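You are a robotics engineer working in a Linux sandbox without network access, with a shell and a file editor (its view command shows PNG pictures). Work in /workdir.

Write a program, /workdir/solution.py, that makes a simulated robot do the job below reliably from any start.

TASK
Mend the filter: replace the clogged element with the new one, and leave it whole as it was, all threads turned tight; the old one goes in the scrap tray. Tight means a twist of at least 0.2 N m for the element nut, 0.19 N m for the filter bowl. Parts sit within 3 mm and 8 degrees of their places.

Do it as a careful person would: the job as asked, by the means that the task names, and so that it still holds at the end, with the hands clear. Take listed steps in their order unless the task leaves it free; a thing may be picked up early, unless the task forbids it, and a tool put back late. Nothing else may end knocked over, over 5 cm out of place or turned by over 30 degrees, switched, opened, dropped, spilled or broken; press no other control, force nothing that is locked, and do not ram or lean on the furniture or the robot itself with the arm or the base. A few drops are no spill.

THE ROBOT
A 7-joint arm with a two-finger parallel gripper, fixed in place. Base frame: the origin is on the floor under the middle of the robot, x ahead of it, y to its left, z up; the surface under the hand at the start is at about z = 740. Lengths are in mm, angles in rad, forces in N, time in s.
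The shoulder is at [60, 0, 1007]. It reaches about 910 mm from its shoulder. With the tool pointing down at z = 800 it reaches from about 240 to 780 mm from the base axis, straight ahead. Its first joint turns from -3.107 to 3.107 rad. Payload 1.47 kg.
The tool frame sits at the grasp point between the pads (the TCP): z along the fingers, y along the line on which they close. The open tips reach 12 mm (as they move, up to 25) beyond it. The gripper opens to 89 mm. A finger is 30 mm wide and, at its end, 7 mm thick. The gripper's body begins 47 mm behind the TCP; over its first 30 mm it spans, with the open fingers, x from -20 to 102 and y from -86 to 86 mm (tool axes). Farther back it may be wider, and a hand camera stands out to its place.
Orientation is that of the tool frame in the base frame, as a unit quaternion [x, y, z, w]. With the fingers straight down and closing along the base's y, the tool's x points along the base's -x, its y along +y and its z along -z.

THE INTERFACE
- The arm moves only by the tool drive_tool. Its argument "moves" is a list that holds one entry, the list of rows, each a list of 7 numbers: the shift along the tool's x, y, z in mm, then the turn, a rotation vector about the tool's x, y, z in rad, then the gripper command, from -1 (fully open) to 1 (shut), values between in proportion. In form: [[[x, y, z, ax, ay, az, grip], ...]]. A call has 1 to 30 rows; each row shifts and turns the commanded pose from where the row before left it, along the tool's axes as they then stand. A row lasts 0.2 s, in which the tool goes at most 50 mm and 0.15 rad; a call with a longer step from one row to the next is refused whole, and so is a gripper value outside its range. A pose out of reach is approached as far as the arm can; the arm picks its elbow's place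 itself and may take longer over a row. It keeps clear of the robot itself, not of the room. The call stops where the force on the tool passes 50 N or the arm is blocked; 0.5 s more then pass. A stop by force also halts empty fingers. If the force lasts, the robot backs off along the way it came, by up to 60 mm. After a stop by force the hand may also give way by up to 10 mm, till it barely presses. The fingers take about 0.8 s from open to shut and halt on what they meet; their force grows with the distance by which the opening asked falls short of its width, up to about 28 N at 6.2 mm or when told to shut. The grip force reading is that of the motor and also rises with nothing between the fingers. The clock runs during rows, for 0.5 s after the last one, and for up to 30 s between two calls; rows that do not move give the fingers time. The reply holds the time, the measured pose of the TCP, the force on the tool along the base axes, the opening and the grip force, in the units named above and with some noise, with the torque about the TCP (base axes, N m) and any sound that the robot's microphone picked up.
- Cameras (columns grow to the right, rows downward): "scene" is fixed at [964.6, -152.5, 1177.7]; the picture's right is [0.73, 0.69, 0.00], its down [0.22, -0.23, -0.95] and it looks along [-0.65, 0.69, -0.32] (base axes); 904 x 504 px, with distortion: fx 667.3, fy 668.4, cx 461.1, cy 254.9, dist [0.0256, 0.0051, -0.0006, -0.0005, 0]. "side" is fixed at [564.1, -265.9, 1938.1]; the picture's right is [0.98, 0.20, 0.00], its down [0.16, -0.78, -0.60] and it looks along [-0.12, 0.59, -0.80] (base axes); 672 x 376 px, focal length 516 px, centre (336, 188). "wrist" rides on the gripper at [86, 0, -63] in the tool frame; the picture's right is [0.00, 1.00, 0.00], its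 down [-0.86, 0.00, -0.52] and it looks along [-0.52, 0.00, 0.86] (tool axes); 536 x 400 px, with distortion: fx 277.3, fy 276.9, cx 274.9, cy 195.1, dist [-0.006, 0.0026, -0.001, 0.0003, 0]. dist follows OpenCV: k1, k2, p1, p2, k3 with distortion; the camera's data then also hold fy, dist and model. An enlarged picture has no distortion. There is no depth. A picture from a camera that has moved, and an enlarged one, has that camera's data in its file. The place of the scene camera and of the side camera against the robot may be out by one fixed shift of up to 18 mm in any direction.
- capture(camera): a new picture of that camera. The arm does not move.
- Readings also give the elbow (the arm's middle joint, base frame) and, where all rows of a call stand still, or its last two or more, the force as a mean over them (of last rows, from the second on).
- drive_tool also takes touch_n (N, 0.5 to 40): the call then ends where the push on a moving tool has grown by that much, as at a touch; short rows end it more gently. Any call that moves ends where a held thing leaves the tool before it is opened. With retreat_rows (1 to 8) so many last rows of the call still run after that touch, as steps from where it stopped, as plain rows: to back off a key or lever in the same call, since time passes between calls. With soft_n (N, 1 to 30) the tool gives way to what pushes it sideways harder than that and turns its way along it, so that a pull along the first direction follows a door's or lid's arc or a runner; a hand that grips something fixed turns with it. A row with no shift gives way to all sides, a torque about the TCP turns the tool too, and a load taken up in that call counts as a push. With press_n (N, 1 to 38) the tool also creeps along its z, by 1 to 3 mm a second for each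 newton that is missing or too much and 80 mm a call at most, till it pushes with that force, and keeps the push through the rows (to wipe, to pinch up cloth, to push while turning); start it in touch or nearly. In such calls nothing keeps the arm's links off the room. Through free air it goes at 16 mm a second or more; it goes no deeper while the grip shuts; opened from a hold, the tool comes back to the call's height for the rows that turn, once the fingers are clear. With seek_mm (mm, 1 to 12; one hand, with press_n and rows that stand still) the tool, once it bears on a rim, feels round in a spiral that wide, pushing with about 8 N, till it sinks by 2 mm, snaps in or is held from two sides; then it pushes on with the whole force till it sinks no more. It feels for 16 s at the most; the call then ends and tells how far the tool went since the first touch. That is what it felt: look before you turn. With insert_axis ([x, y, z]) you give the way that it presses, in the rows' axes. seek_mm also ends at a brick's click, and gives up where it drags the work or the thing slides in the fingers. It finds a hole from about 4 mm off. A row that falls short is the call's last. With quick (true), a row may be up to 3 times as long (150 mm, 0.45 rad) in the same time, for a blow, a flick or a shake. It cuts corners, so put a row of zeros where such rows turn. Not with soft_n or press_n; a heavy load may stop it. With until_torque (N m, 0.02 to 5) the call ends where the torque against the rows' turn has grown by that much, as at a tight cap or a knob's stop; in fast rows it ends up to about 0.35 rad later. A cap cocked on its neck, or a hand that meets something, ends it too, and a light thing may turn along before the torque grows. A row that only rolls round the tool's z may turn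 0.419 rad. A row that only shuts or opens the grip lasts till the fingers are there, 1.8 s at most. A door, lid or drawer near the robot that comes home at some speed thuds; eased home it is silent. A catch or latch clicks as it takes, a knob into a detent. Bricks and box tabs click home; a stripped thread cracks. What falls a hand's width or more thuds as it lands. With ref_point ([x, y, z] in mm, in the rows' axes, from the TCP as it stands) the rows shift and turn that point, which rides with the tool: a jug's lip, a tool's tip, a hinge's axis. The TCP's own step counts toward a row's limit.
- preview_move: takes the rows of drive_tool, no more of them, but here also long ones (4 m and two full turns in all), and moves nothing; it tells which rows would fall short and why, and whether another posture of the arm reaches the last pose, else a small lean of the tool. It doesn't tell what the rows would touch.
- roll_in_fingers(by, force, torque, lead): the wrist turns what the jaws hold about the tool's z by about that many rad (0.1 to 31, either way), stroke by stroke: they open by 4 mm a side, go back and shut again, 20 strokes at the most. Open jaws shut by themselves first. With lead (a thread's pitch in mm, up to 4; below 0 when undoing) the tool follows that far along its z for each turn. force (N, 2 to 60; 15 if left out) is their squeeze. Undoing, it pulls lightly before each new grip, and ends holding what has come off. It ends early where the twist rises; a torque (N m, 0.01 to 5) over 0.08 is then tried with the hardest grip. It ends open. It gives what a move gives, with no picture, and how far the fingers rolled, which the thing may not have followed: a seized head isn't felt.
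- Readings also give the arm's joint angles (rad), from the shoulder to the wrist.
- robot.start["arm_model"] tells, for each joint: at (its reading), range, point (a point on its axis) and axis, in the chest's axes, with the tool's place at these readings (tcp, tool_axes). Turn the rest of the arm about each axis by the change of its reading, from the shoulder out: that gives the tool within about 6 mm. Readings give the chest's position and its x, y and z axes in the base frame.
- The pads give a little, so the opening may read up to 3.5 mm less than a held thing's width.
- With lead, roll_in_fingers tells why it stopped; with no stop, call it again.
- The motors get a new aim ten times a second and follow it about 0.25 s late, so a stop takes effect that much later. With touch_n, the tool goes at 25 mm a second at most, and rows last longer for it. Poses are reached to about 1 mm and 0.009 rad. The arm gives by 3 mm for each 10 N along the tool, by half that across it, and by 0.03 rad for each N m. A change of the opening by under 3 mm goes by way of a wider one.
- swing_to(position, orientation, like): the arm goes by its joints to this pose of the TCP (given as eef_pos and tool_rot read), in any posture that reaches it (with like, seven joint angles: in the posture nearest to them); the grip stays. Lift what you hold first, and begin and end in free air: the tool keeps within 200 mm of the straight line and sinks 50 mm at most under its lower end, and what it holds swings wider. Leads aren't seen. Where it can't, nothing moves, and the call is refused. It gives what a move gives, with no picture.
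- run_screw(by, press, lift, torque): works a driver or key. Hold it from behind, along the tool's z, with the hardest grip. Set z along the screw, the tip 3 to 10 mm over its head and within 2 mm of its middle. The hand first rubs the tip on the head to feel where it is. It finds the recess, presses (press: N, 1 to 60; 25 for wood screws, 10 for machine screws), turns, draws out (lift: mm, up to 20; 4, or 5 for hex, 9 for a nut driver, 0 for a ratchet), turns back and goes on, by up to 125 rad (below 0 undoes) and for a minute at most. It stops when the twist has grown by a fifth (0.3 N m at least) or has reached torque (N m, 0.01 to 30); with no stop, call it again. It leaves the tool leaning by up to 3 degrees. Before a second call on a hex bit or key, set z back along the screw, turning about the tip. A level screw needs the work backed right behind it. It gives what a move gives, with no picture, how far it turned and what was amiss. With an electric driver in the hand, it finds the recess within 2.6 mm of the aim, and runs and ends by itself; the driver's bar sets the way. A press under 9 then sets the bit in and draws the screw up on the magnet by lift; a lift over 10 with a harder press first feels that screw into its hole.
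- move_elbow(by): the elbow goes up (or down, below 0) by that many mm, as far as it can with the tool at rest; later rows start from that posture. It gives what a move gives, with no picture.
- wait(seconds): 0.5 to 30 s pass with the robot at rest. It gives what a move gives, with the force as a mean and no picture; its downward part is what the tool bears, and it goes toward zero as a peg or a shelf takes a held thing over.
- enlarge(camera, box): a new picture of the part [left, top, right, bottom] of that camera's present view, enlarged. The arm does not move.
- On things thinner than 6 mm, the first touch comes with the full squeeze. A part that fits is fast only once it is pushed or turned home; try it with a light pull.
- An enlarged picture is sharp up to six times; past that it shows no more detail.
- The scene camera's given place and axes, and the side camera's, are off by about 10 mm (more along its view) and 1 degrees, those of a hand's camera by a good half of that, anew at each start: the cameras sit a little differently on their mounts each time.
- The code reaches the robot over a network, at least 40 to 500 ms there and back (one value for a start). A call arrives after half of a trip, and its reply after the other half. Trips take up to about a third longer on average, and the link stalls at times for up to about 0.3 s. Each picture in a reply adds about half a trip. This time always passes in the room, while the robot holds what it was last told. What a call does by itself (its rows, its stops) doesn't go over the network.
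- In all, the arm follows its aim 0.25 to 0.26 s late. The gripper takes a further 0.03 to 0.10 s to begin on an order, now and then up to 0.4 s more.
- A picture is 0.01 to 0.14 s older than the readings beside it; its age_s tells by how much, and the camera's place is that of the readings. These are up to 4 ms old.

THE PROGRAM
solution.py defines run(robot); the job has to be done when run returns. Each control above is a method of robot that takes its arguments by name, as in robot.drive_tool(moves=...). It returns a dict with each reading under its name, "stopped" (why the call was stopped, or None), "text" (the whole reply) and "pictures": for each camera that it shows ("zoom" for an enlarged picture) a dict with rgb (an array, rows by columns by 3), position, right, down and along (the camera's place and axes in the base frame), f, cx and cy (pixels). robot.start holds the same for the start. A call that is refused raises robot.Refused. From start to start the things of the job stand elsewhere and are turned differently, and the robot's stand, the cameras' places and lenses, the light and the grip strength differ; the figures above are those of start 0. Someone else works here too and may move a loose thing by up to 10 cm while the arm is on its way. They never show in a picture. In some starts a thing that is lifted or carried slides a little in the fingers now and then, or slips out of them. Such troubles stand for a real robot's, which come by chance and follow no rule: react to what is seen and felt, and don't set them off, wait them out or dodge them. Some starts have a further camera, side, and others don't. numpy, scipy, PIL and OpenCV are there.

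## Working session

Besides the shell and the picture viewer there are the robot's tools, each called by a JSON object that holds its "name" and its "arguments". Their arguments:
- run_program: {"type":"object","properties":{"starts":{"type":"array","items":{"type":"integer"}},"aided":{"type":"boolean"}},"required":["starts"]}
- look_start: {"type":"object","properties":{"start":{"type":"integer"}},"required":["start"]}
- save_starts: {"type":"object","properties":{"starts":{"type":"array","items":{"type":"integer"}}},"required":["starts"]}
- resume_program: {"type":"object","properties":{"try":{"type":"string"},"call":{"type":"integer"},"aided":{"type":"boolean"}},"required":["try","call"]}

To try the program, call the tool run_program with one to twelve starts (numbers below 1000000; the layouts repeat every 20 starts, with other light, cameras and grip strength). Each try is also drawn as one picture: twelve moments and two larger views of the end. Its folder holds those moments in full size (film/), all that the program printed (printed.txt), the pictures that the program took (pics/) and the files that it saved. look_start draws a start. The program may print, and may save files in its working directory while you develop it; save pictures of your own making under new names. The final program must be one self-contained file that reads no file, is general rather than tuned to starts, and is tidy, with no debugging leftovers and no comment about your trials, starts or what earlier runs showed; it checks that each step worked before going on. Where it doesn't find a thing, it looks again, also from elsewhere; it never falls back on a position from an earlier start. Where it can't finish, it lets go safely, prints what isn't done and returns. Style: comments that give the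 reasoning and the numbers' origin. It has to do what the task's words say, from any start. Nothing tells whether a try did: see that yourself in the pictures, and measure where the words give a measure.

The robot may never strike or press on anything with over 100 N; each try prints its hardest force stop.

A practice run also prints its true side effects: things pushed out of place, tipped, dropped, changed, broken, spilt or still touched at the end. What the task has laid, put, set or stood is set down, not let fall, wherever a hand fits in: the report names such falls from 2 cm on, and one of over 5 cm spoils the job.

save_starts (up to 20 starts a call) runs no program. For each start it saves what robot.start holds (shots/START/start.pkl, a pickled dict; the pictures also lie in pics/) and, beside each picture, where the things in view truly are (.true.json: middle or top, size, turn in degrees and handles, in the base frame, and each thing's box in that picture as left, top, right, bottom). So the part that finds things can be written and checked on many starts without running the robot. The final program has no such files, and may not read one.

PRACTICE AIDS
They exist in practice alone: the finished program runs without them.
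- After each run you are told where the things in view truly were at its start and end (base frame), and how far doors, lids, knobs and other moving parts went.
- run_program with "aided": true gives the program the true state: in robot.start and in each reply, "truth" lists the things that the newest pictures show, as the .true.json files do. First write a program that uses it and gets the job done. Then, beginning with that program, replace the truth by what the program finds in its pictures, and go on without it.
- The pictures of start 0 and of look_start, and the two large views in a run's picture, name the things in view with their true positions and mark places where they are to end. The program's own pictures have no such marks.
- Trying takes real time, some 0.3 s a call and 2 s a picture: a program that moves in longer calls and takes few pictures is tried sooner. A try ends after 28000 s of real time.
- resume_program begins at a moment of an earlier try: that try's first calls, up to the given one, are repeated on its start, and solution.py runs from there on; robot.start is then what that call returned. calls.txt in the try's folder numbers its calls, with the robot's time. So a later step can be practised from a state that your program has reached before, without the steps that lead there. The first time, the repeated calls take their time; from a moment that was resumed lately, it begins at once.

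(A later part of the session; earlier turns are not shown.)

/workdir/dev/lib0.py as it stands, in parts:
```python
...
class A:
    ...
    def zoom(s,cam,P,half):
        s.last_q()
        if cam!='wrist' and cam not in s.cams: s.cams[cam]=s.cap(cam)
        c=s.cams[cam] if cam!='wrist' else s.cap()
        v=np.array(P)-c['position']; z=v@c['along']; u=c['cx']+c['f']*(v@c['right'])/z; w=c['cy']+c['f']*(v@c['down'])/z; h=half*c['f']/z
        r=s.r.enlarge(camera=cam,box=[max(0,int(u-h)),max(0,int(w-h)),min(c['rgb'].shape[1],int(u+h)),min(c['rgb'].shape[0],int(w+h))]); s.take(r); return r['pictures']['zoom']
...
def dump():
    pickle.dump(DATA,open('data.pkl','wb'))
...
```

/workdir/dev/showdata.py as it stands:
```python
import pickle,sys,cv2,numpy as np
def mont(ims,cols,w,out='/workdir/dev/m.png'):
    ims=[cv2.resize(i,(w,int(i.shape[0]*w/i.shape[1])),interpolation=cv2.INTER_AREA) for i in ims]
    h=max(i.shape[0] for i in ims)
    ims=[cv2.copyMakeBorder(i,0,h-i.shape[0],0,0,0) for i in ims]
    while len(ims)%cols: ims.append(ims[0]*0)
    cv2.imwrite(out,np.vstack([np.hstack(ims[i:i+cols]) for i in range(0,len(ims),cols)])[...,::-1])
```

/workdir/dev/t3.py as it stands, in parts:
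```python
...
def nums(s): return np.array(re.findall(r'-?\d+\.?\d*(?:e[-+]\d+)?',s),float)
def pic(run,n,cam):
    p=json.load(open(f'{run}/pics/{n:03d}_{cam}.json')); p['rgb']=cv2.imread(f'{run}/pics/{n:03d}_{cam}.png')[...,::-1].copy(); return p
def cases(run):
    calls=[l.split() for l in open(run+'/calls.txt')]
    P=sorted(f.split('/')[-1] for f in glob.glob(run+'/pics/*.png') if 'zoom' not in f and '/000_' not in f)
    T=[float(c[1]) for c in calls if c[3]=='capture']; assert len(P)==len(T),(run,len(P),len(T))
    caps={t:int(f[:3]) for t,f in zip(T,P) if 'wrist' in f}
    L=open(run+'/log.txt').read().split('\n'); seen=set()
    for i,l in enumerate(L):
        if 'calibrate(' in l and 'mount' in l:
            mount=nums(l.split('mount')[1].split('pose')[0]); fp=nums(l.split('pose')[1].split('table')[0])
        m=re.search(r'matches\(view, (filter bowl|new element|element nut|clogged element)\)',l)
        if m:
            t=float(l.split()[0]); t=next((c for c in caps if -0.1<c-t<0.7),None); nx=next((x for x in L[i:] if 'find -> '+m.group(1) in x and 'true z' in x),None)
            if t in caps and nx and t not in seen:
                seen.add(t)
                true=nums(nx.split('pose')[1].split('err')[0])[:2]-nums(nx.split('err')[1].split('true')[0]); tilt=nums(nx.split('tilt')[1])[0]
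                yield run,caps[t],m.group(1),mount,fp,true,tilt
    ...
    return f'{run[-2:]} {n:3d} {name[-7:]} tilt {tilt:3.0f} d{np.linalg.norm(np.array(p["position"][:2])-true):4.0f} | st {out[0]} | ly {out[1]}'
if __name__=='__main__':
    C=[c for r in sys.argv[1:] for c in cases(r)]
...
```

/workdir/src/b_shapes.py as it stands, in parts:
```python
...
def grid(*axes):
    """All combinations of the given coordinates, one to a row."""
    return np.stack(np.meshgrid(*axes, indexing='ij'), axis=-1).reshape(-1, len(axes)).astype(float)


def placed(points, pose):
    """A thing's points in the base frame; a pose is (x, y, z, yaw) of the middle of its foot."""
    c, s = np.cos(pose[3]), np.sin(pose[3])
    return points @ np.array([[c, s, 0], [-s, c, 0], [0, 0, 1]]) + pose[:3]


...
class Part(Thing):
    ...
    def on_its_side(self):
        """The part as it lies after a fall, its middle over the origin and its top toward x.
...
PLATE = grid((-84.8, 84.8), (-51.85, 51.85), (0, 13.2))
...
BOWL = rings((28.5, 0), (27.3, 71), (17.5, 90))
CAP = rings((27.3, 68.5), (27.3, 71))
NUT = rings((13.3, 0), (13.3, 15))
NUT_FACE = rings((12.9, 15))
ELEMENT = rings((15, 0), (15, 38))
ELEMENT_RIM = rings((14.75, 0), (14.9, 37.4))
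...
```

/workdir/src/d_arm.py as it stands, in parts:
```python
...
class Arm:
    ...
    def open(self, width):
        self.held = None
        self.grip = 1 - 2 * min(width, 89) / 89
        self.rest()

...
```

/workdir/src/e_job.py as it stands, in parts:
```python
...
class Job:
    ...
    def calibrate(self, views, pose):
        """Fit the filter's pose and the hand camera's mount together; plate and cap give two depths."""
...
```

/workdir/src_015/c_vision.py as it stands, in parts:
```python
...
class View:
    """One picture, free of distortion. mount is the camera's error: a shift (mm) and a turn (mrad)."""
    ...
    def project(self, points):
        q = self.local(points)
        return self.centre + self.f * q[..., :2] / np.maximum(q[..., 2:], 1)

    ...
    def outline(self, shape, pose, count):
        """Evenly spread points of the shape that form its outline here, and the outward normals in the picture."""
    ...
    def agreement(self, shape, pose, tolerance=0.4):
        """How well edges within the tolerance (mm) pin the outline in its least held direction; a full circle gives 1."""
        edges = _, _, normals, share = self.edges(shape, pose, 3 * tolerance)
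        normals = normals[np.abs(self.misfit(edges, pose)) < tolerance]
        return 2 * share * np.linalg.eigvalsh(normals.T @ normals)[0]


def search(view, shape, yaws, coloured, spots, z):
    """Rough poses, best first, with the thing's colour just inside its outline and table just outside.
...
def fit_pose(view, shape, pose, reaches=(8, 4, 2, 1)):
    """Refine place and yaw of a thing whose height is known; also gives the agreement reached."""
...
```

View /workdir/dev/m1.png

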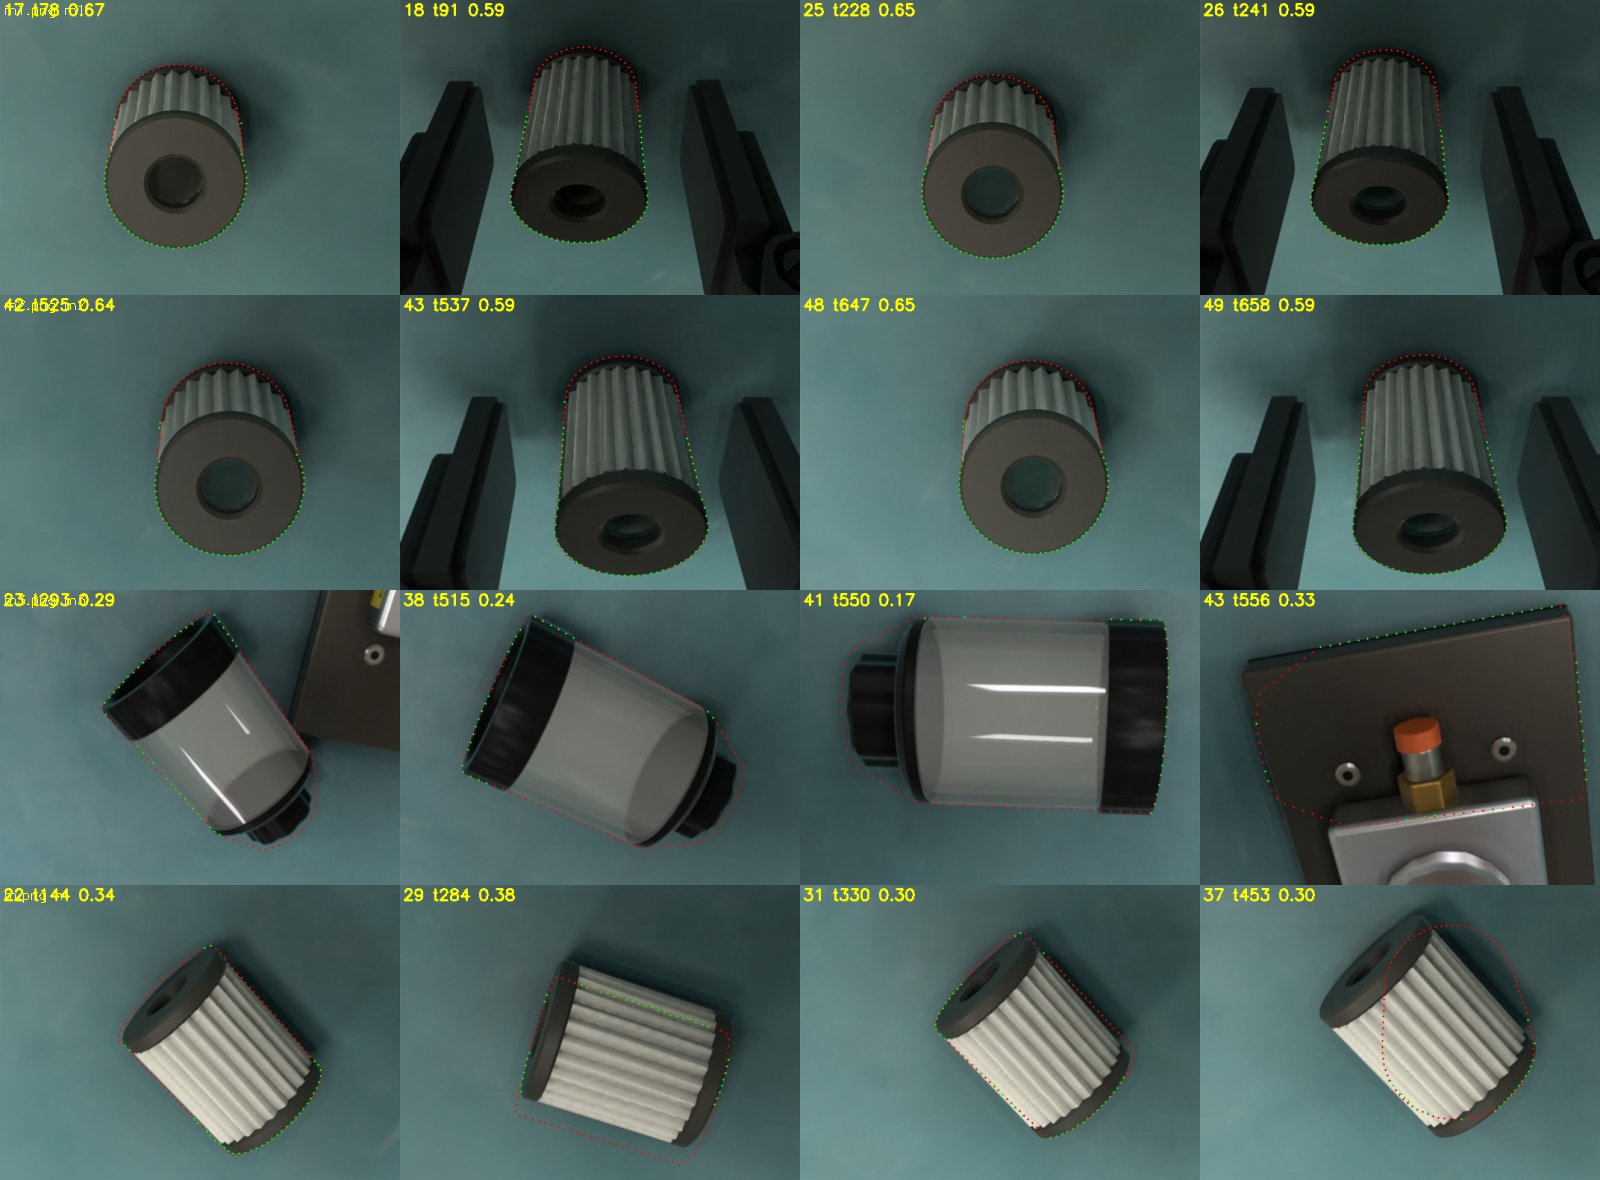

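View /workdir/dev/m2.png

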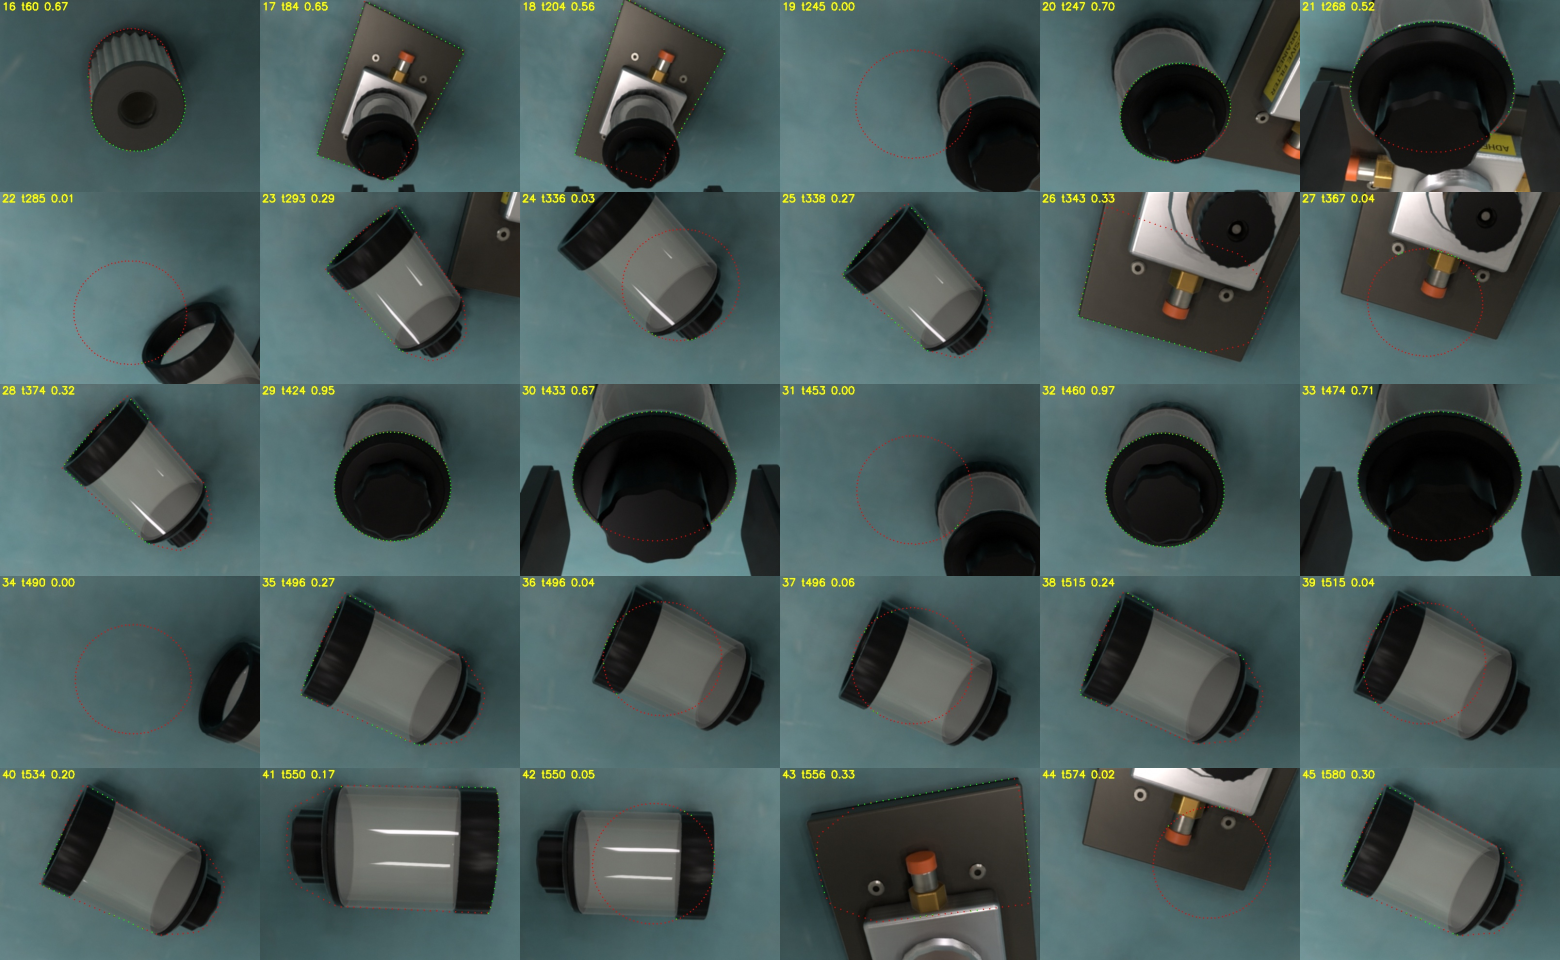

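```bash
cd /workdir; for s in 21 24 27; do echo == $s; grep -n -B1 "find -> new element" runs/017_start$s/log.txt | grep -v "^--" | cut -c1-170; done; cat shots/0/pics/000_scene.true.json 2>/dev/null | head -50 || ls shots/0
```

```text
== 21
29-  60.0      agreement 0.66 #16
30:  60.0    find -> new element pose [634.39 355.35 740.     0.32] err [0.39 0.35] true z 759.0 tilt 0
37-  77.5      agreement 0.67 #17
38:  77.5    find -> new element pose [634.42 355.38 740.     0.3 ] err [0.42 0.38] true z 759.0 tilt 0
53- 109.3      agreement 0.29 #19
54: 109.3    find -> new element pose [587.31 314.39 740.     1.17] err [-1.69 -0.61] true z 755.0 tilt 90
66- 133.1      agreement 0.41 #22
67: 133.1    find -> new element/L pose [592.38 312.33 740.     0.79] err [ 3.38 -2.67] true z 755.0 tilt 90
85- 173.6      agreement 0.45 #24
86: 173.6    find -> new element/L pose [558.37 226.01 740.     0.42] err [-0.63  2.01] true z 755.0 tilt 90
96- 227.8      agreement 0.65 #25
97: 227.8    find -> new element pose [588.17 239.49 740.     0.08] err [ 1.17 -0.51] true z 759.0 tilt 180
114- 272.3      agreement 0.46 #28
115: 272.3    find -> new element/L pose [556.55 180.28 740.     0.99] err [0.55 0.28] true z 755.0 tilt 90
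133- 314.2      agreement 0.51 #30
134: 314.2    find -> new element/L pose [555.77 179.39 740.     0.35] err [-0.23  2.39] true z 755.0 tilt 90
144- 368.4      agreement 0.65 #31
145: 368.4    find -> new element pose [586.38 190.6  740.    -0.11] err [ 0.38 -0.4 ] true z 759.0 tilt 180
160- 405.3      agreement 0.43 #34
161: 405.3    find -> new element/L pose [576.2  188.18 740.     0.06] err [0.2  0.18] true z 755.0 tilt 90
179- 447.5      agreement 0.49 #36
180: 447.5    find -> new element/L pose [575.92 191.   740.     0.36] err [-0.08  2.  ] true z 755.0 tilt 90
190- 501.9      agreement 0.65 #37
191: 501.9    find -> new element pose [606.31 201.1  740.    -0.11] err [1.31 0.1 ] true z 759.0 tilt 0
== 24
29-  56.9      agreement 0.69 #16
30:  56.9    find -> new element pose [ 622.78 -269.33  740.1     0.21] err [-0.22  0.67] true z 759.0 tilt 0
37-  77.3      agreement 0.66 #17
38:  77.3    find -> new element pose [ 622.66 -269.38  740.1     0.5 ] err [-0.34  0.62] true z 759.0 tilt 0
53- 119.1      agreement 0.69 #20
54: 119.1    find -> new element/L pose [ 582.42 -249.1   740.1     2.84] err [-0.58  0.9 ] true z 755.0 tilt 90
72- 157.6      agreement 0.60 #22
73: 157.6    find -> new element/L pose [ 508.41 -311.38  740.1     2.54] err [-0.59  0.62] true z 755.0 tilt 90
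83- 210.2      agreement 0.67 #23
84: 210.2    find -> new element pose [ 532.69 -327.23  740.1    -0.08] err [-0.31  0.77] true z 759.0 tilt 179
99- 243.8      agreement 0.71 #26
100: 243.8    find -> new element pose [ 498.14 -309.15  740.1     0.1 ] err [-0.86 -0.15] true z 759.0 tilt 0
116- 286.8      agreement 0.47 #29
117: 286.8    find -> new element/L pose [ 446.34 -275.93  740.1     2.22] err [0.34 1.07] true z 755.0 tilt 90
135- 326.9      agreement 0.48 #31
136: 326.9    find -> new element/L pose [ 444.3  -317.76  740.1     2.48] err [0.3  2.24] true z 754.0 tilt 90
146- 379.4      agreement 0.66 #32
147: 379.4    find -> new element pose [ 467.65 -336.11  740.1     0.06] err [-0.35  0.89] true z 759.0 tilt 0
== 27
29-  56.4      agreement 0.66 #16
30:  56.4    find -> new element pose [533.67 485.17 739.9   -0.02] err [ 0.67 -0.83] true z 759.0 tilt 0
37-  71.8      agreement 0.66 #17
38:  71.8    find -> new element pose [533.39 484.94 739.9    0.  ] err [ 0.39 -1.06] true z 759.0 tilt 0
53- 105.6      agreement 0.40 #20
54: 105.6    find -> new element/L pose [526.44 392.62 739.9    0.25] err [-0.56 -0.38] true z 755.0 tilt 90
72- 143.8      agreement 0.34 #22
73: 143.8    find -> new element/L pose [509.41 314.31 739.9    0.6 ] err [-0.59 -0.69] true z 754.0 tilt 90
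83- 194.7      agreement 0.66 #23
84: 194.7    find -> new element pose [535.24 330.7  739.9   -0.06] err [ 0.24 -0.3 ] true z 759.0 tilt 180
112- 283.9      agreement 0.38 #29
113: 283.9    find -> new element/L pose [503.57 270.63 739.9    1.06] err [ 3.57 -2.37] true z 755.0 tilt 90
131- 329.9      agreement 0.30 #31
132: 329.9    find -> new element/L pose [499.13 277.65 739.9    0.58] err [-0.87 -0.35] true z 755.0 tilt 90
142- 379.2      agreement 0.64 #32
143: 379.2    find -> new element pose [524.48 293.09 739.9    0.09] err [-0.52 -0.91] true z 759.0 tilt 180
159- 416.7      agreement 0.45 #36
160: 416.7    find -> new element/L pose [517.27 283.06 739.9    0.41] err [ 0.27 -0.94] true z 755.0 tilt 90
176- 453.4      agreement 0.30 #37
177: 453.4    find -> new element pose [511.82 291.15 739.9    0.01] err [-2.18  5.15] true z 755.0 tilt 90
189- 473.1      agreement 0.44 #41
190: 473.1    find -> new element/L pose [513.88 285.24 739.9    0.56] err [-0.12 -0.76] true z 755.0 tilt 90
200- 525.0      agreement 0.64 #42
201: 525.0    find -> new element pose [539.88 299.97 739.9    0.36] err [-0.12 -1.03] true z 759.0 tilt 0
217- 558.0      agreement 0.55 #45
218: 558.0    find -> new element/L pose [532.29 296.34 739.9    0.21] err [-0.71  0.34] true z 755.0 tilt 90
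236- 596.8      agreement 0.34 #47
237: 596.8    find -> new element/L pose [524.45 288.78 739.9    0.56] err [-0.55 -1.22] true z 755.0 tilt 90
247- 646.7      agreement 0.65 #48
248: 646.7    find -> new element pose [550.16 304.66 739.9    0.06] err [ 0.16 -0.34] true z 759.0 tilt 180
{"time_s": 0.0, "things": [{"name": "filter head", "centre": [307.0, 389.0, 787.0], "size": [170.0, 104.0, 94.0], "yaw": -11.0, "tilt": 0, "foot_top_z": [740.0, 834.0], "box": [338, 320, 461, 388]}, {"name": "new element", "centre": [578.0, 382.0, 759.0], "size": [30.0, 30.0, 38.0], "yaw": 43.0, "tilt": 0, "foot_top_z": [740.0, 778.0], "box": [535, 391, 562, 434]}, {"name": "element nut", "centre": [307.0, 389.0, 829.0], "size": [27.0, 26.0, 15.0], "yaw": -11.0, "tilt": 0, "foot_top_z": [822.0, 837.0], "box": [385, 293, 404, 302]}, {"name": "filter bowl", "centre": [307.0, 389.0, 819.0], "size": [58.0, 57.0, 90.0], "yaw": -11.0, "tilt": 0, "foot_top_z": [774.0, 864.0], "box": [374, 269, 417, 340]}, {"name": "clogged element", "centre": [307.0, 389.0, 803.0], "size": [30.0, 30.0, 38.0], "yaw": -11.0, "tilt": 0, "foot_top_z": [784.0, 822.0], "box": [384, 298, 407, 329]}, {"name": "scrap tray", "top": [240.0, 648.0, 744.0], "size": [132.0, 92.0], "yaw": -45.0}, {"name": "scrap tray", "centre": [240.0, 648.0, 755.0], "size": [150.0, 110.0, 30.0], "yaw": -45.0, "tilt": 0, "foot_top_z": [740.0, 770.0], "box": [451, 262, 518, 308]}]}
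```

```bash
cd /workdir; grep -l "Slipped" runs/*/log.txt; for f in $(grep -l "Slipped" runs/*/log.txt); do echo "== $f"; grep -n -m1 -B7 -A3 "Slipped" $f | cut -c1-210; done | head -220
```

```text
runs/015_start18/log.txt
runs/015_start3/log.txt
runs/017_start21/log.txt
runs/017_start24/log.txt
runs/017_start25/log.txt
runs/017_start26/log.txt
runs/017_start28/log.txt
== runs/015_start18/log.txt
92- 249.9      comes_away() -> True p [587.1 139.2 888.8] aimz 887.8 M -0.01 turn 2.40 tilt [0. 0.] op 33.4 F [0.3, 0.0, -1.4]
93- 253.3      slide(944.80) -> False p [586.  138.1 945.8] aimz 944.8 M 0.01 turn 2.40 tilt [0. 0.] op 33.4 F [0.5, -0.2, -0.6]
94- 253.3    take_off -> True 
95- 253.3    free_spot(filter bowl) -> [600. -25.   0.] 
96- 253.3    set_down([600. -25.   0.], 0, filter bowl)
97- 253.3      best_turn([600. -25.   0.], 50, filter bowl) -> -1.60 
98- 258.7      !! drive_tool stopped in row 17: the held thing left the tool; the commanded pose is now the measured one ['heard: thud']
99: 259.9    set_down raised Slipped()
100- 259.9    pick_up(filter bowl)
101- 259.9      find(filter bowl)
102- 263.8        agreement 0.02 #23
== runs/015_start3/log.txt
183- 517.6      offset_in_hand(new element, 739.80) -> [0.64 0.23] true [-0.51 -0.06  0.4 ] tilt 0
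184- 519.2      shut(29.50) -> True p [ 519.2 -120.4  776.4] aimz 775.8 M -0.02 turn -1.00 tilt [ 0. -0.] op 29.4 F [-0.34, -0.04, -0.07]
185- 519.2        agreement 0.12 #24
186- 519.2      offset_in_hand(new element, 740.40) -> [0.6  0.45] true [-0.44  0.07  0.4 ] tilt 0
187- 519.2    lower_onto_filter(new element)
188- 519.2      find(filter)
189- 526.0        !! drive_tool stopped in row 19: the held thing left the tool; the commanded pose is now the measured one ['heard: thud']
190: 527.0      find raised Slipped()
191- 527.0    lower_onto_filter raised Slipped()
192- 527.0    pick_up(new element)
193- 527.0      find(new element)
== runs/017_start21/log.txt
209-  File "solution.py", line 346, in move
210-    return self.go(np.array([min(radius, farthest(position[2])), bearing, position[2], turn, lean]), **options)
211-           ~~~~~~~^^^^^^^^^^^^^^^^^^^^^^^^^^^^^^^^^^^^^^^^^^^^^^^^^^^^^^^^^^^^^^^^^^^^^^^^^^^^^^^^^^^^^^^^^^^^^
212-  File "solution.py", line 340, in go
213-    self.check_hold()
214-    ~~~~~~~~~~~~~~~^^
215-  File "solution.py", line 321, in check_hold
216:    raise Slipped
217-<run_path>.Slipped
218-
== runs/017_start24/log.txt
168-  File "solution.py", line 346, in move
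169-    return self.go(np.array([min(radius, farthest(position[2])), bearing, position[2], turn, lean]), **options)
170-           ~~~~~~~^^^^^^^^^^^^^^^^^^^^^^^^^^^^^^^^^^^^^^^^^^^^^^^^^^^^^^^^^^^^^^^^^^^^^^^^^^^^^^^^^^^^^^^^^^^^^
171-  File "solution.py", line 340, in go
172-    self.check_hold()
173-    ~~~~~~~~~~~~~~~^^
174-  File "solution.py", line 321, in check_hold
175:    raise Slipped
176-<run_path>.Slipped
177-
== runs/017_start25/log.txt
93-  File "solution.py", line 346, in move
94-    return self.go(np.array([min(radius, farthest(position[2])), bearing, position[2], turn, lean]), **options)
95-           ~~~~~~~^^^^^^^^^^^^^^^^^^^^^^^^^^^^^^^^^^^^^^^^^^^^^^^^^^^^^^^^^^^^^^^^^^^^^^^^^^^^^^^^^^^^^^^^^^^^^
96-  File "solution.py", line 340, in go
97-    self.check_hold()
98-    ~~~~~~~~~~~~~~~^^
99-  File "solution.py", line 321, in check_hold
100:    raise Slipped
101-<run_path>.Slipped
102-
== runs/017_start26/log.txt
162-  File "solution.py", line 346, in move
163-    return self.go(np.array([min(radius, farthest(position[2])), bearing, position[2], turn, lean]), **options)
164-           ~~~~~~~^^^^^^^^^^^^^^^^^^^^^^^^^^^^^^^^^^^^^^^^^^^^^^^^^^^^^^^^^^^^^^^^^^^^^^^^^^^^^^^^^^^^^^^^^^^^^
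165-  File "solution.py", line 340, in go
166-    self.check_hold()
167-    ~~~~~~~~~~~~~~~^^
168-  File "solution.py", line 321, in check_hold
169:    raise Slipped
170-<run_path>.Slipped
171-
== runs/017_start28/log.txt
260- 731.1      between_fingers(filter bowl) -> True 
261- 733.3      shut(34) -> True p [ 492.6 -363.1  841.6] aimz 841.0 M -0.03 turn 2.40 tilt [2.82 0.19] op 33.8 F [-0.01, 0.13, -0.14]
262- 733.3    grasp -> True 
263- 733.3  attempt(fit_on, filter bowl)
264- 733.3    lower_onto_filter(filter bowl)
265- 733.3      find(filter)
266- 735.3        !! drive_tool stopped in row 7: the held thing left the tool; the commanded pose is now the measured one []
267: 736.4      find raised Slipped()
268- 736.4    lower_onto_filter raised Slipped()
269- 736.4    pick_up(filter bowl)
270- 736.4      find(filter bowl)
```

```bash
cd /workdir; cat > dev/t4.py <<'EOF'
# mask-based fit of lying forms on every close-up of the given runs
import sys,copy; sys.path.insert(0,'/workdir/dev')
from t3 import *
from showdata import mont
def one(c):
    run,n,mount=c
    p=pic(run,n,'zoom'); v=View(p,mount)
    d=v.axes[:,2]; mid=v.origin+d*(755-v.origin[2])/d[2]
    spots=mid[:2]+grid(*[(-48,0,48)]*2)
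    m=copy.copy(v); m.contrast=cv2.GaussianBlur(100*v.table.astype(np.float32),(0,0),2)
    out=[]
    for part in (Part('b',BOWL,CAP),Part('n',NUT,NUT_FACE),Part('e',ELEMENT,ELEMENT_RIM)):
        f=part.on_its_side()
        R=search(v,f.body,np.arange(0,2*np.pi if part.name=='b' else np.pi,np.pi/12),~v.table,spots,740)
        if not R: continue
        q,_=fit_pose(m,f.body,R[0][1],(8,5,3)); a=m.agreement(f.body,q,1.5)
        im=p['rgb'].copy(); im[v.table]=im[v.table]//2+np.uint8([0,0,100])
        for x in v.project(placed(v.outline(f.body,q,96)[0],q)): cv2.circle(im,tuple(int(y) for y in np.rint(x).clip(-999,9999)),2,(255,255,0),-1)
        cv2.putText(im,f'{run[-2:]}/{n} {part.name} r{R[0][0]:.2f} a{a:.2f}',(4,34),0,1.2,(255,255,0),3)
        out.append((part.name,R[0][0],a,run,n,cv2.resize(im,(268,200),interpolation=cv2.INTER_AREA)))
    return out
if __name__=='__main__':
    C=[]
    for run in sys.argv[1:]:
        l=[l for l in open(run+'/log.txt') if 'calibrate(' in l and 'mount' in l][-1]; mount=nums(l.split('mount')[1].split('pose')[0])
        C+=[(run,int(f.split('/')[-1][:3]),mount) for f in sorted(glob.glob(run+'/pics/*zoom.png'))[4:]]
    with Pool(2) as P: R=[x for r in P.map(one,C) for x in r]
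    pickle.dump(R,open('dev/t4.pkl','wb'))
    for k in 'bne':
        S=sorted([r for r in R if r[0]==k],key=lambda r:-r[1])[:56]
        mont([s[-1] for s in S],8,220,f'dev/m_{k}.png')
EOF
time python dev/t4.py runs/017_start2*
```

```text
real	1m42.974s
user	3m8.863s
sys	0m1.708s
```

View /workdir/dev/m_e.png

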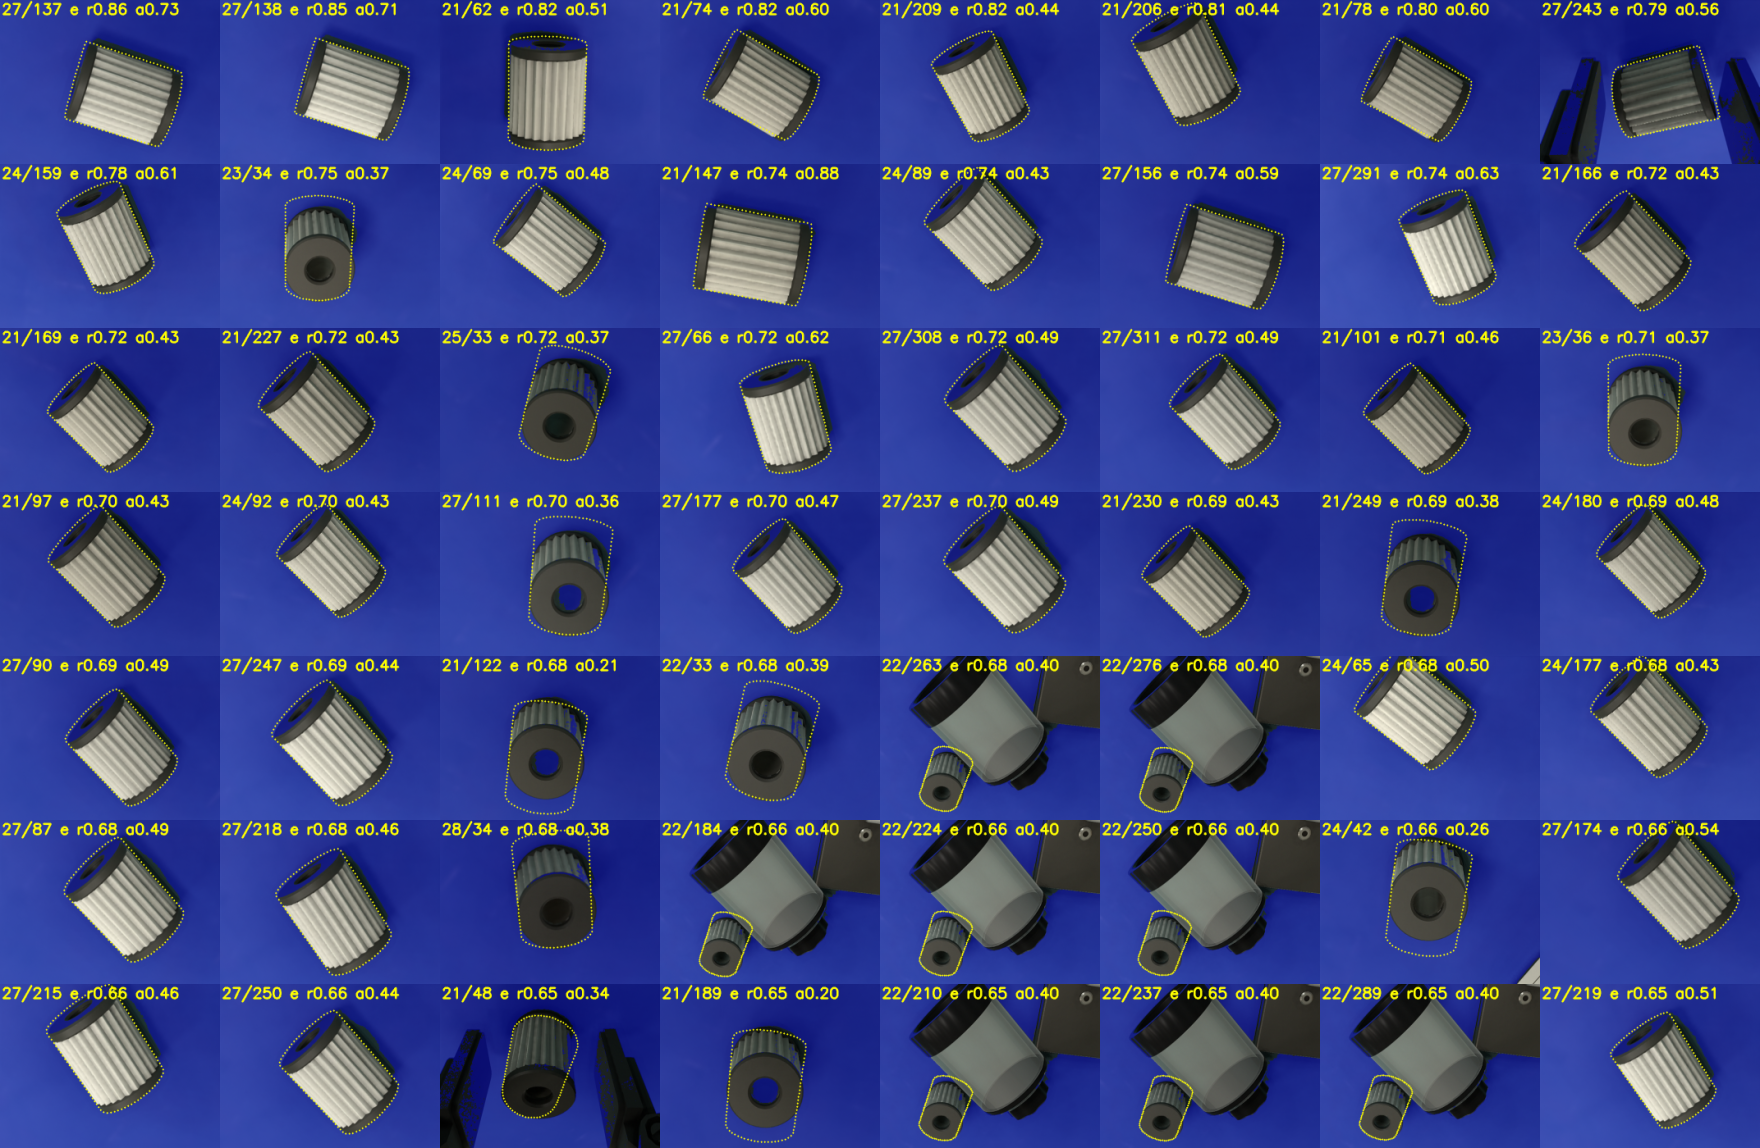

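View /workdir/dev/m_b.png

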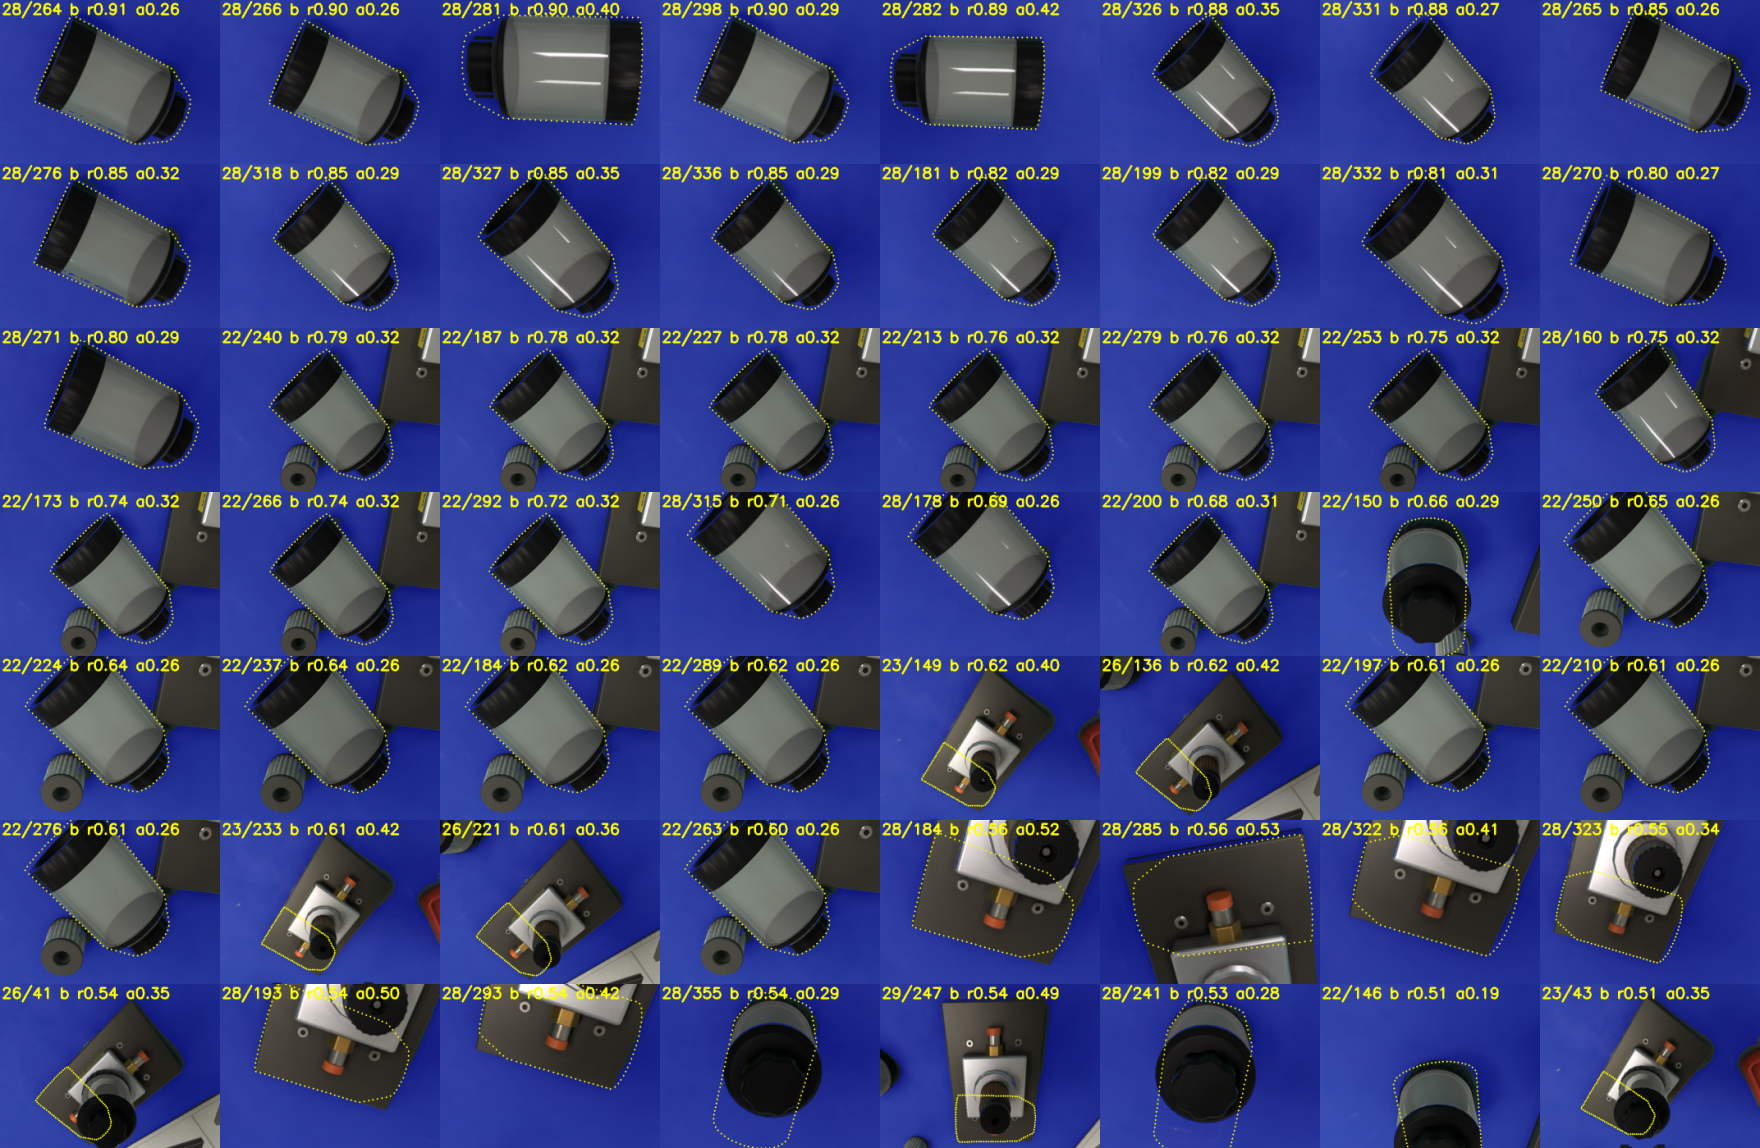

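```bash
cd /workdir; cat > dev/t5.py <<'EOF'
import sys,copy; sys.path.insert(0,'/workdir/dev')
from t3 import *
from showdata import mont
ims=[]
for run,ns in (('runs/017_start23',(149,233)),('runs/017_start26',(136,221)),('runs/017_start29',(247,))):
    l=[l for l in open(run+'/log.txt') if 'calibrate(' in l and 'mount' in l][-1]; mount=nums(l.split('mount')[1].split('pose')[0]); fp=nums(l.split('pose')[1].split('table')[0])
    for n in ns:
        p=pic(run,n,'zoom'); v=View(p,mount)
        fp2,a=fit_pose(v,PLATE,fp)
        for z in (13.2,34):
            g=grid(np.arange(-100,100,.25),np.arange(-70,70,.25),(z,))
            px=v.project(placed(g,fp2)).reshape(800,560,2).astype(np.float32)
            im=cv2.remap(p['rgb'],px[...,0],px[...,1],cv2.INTER_LINEAR).transpose(1,0,2).copy()
            im=(255*(im/255.)**0.6).astype(np.uint8)
            for x in range(-100,100,10): cv2.line(im,((x+100)*4,275),((x+100)*4,285),(0,255,0) if x%50 else (255,0,0),1)
            for y in range(-70,70,10): cv2.line(im,(395,(y+70)*4),(405,(y+70)*4),(0,255,0) if y%50 else (255,0,0),1)
            ims.append(im)
mont(ims[:6],2,800)
EOF
python dev/t5.py
```

```text
(no output)
```

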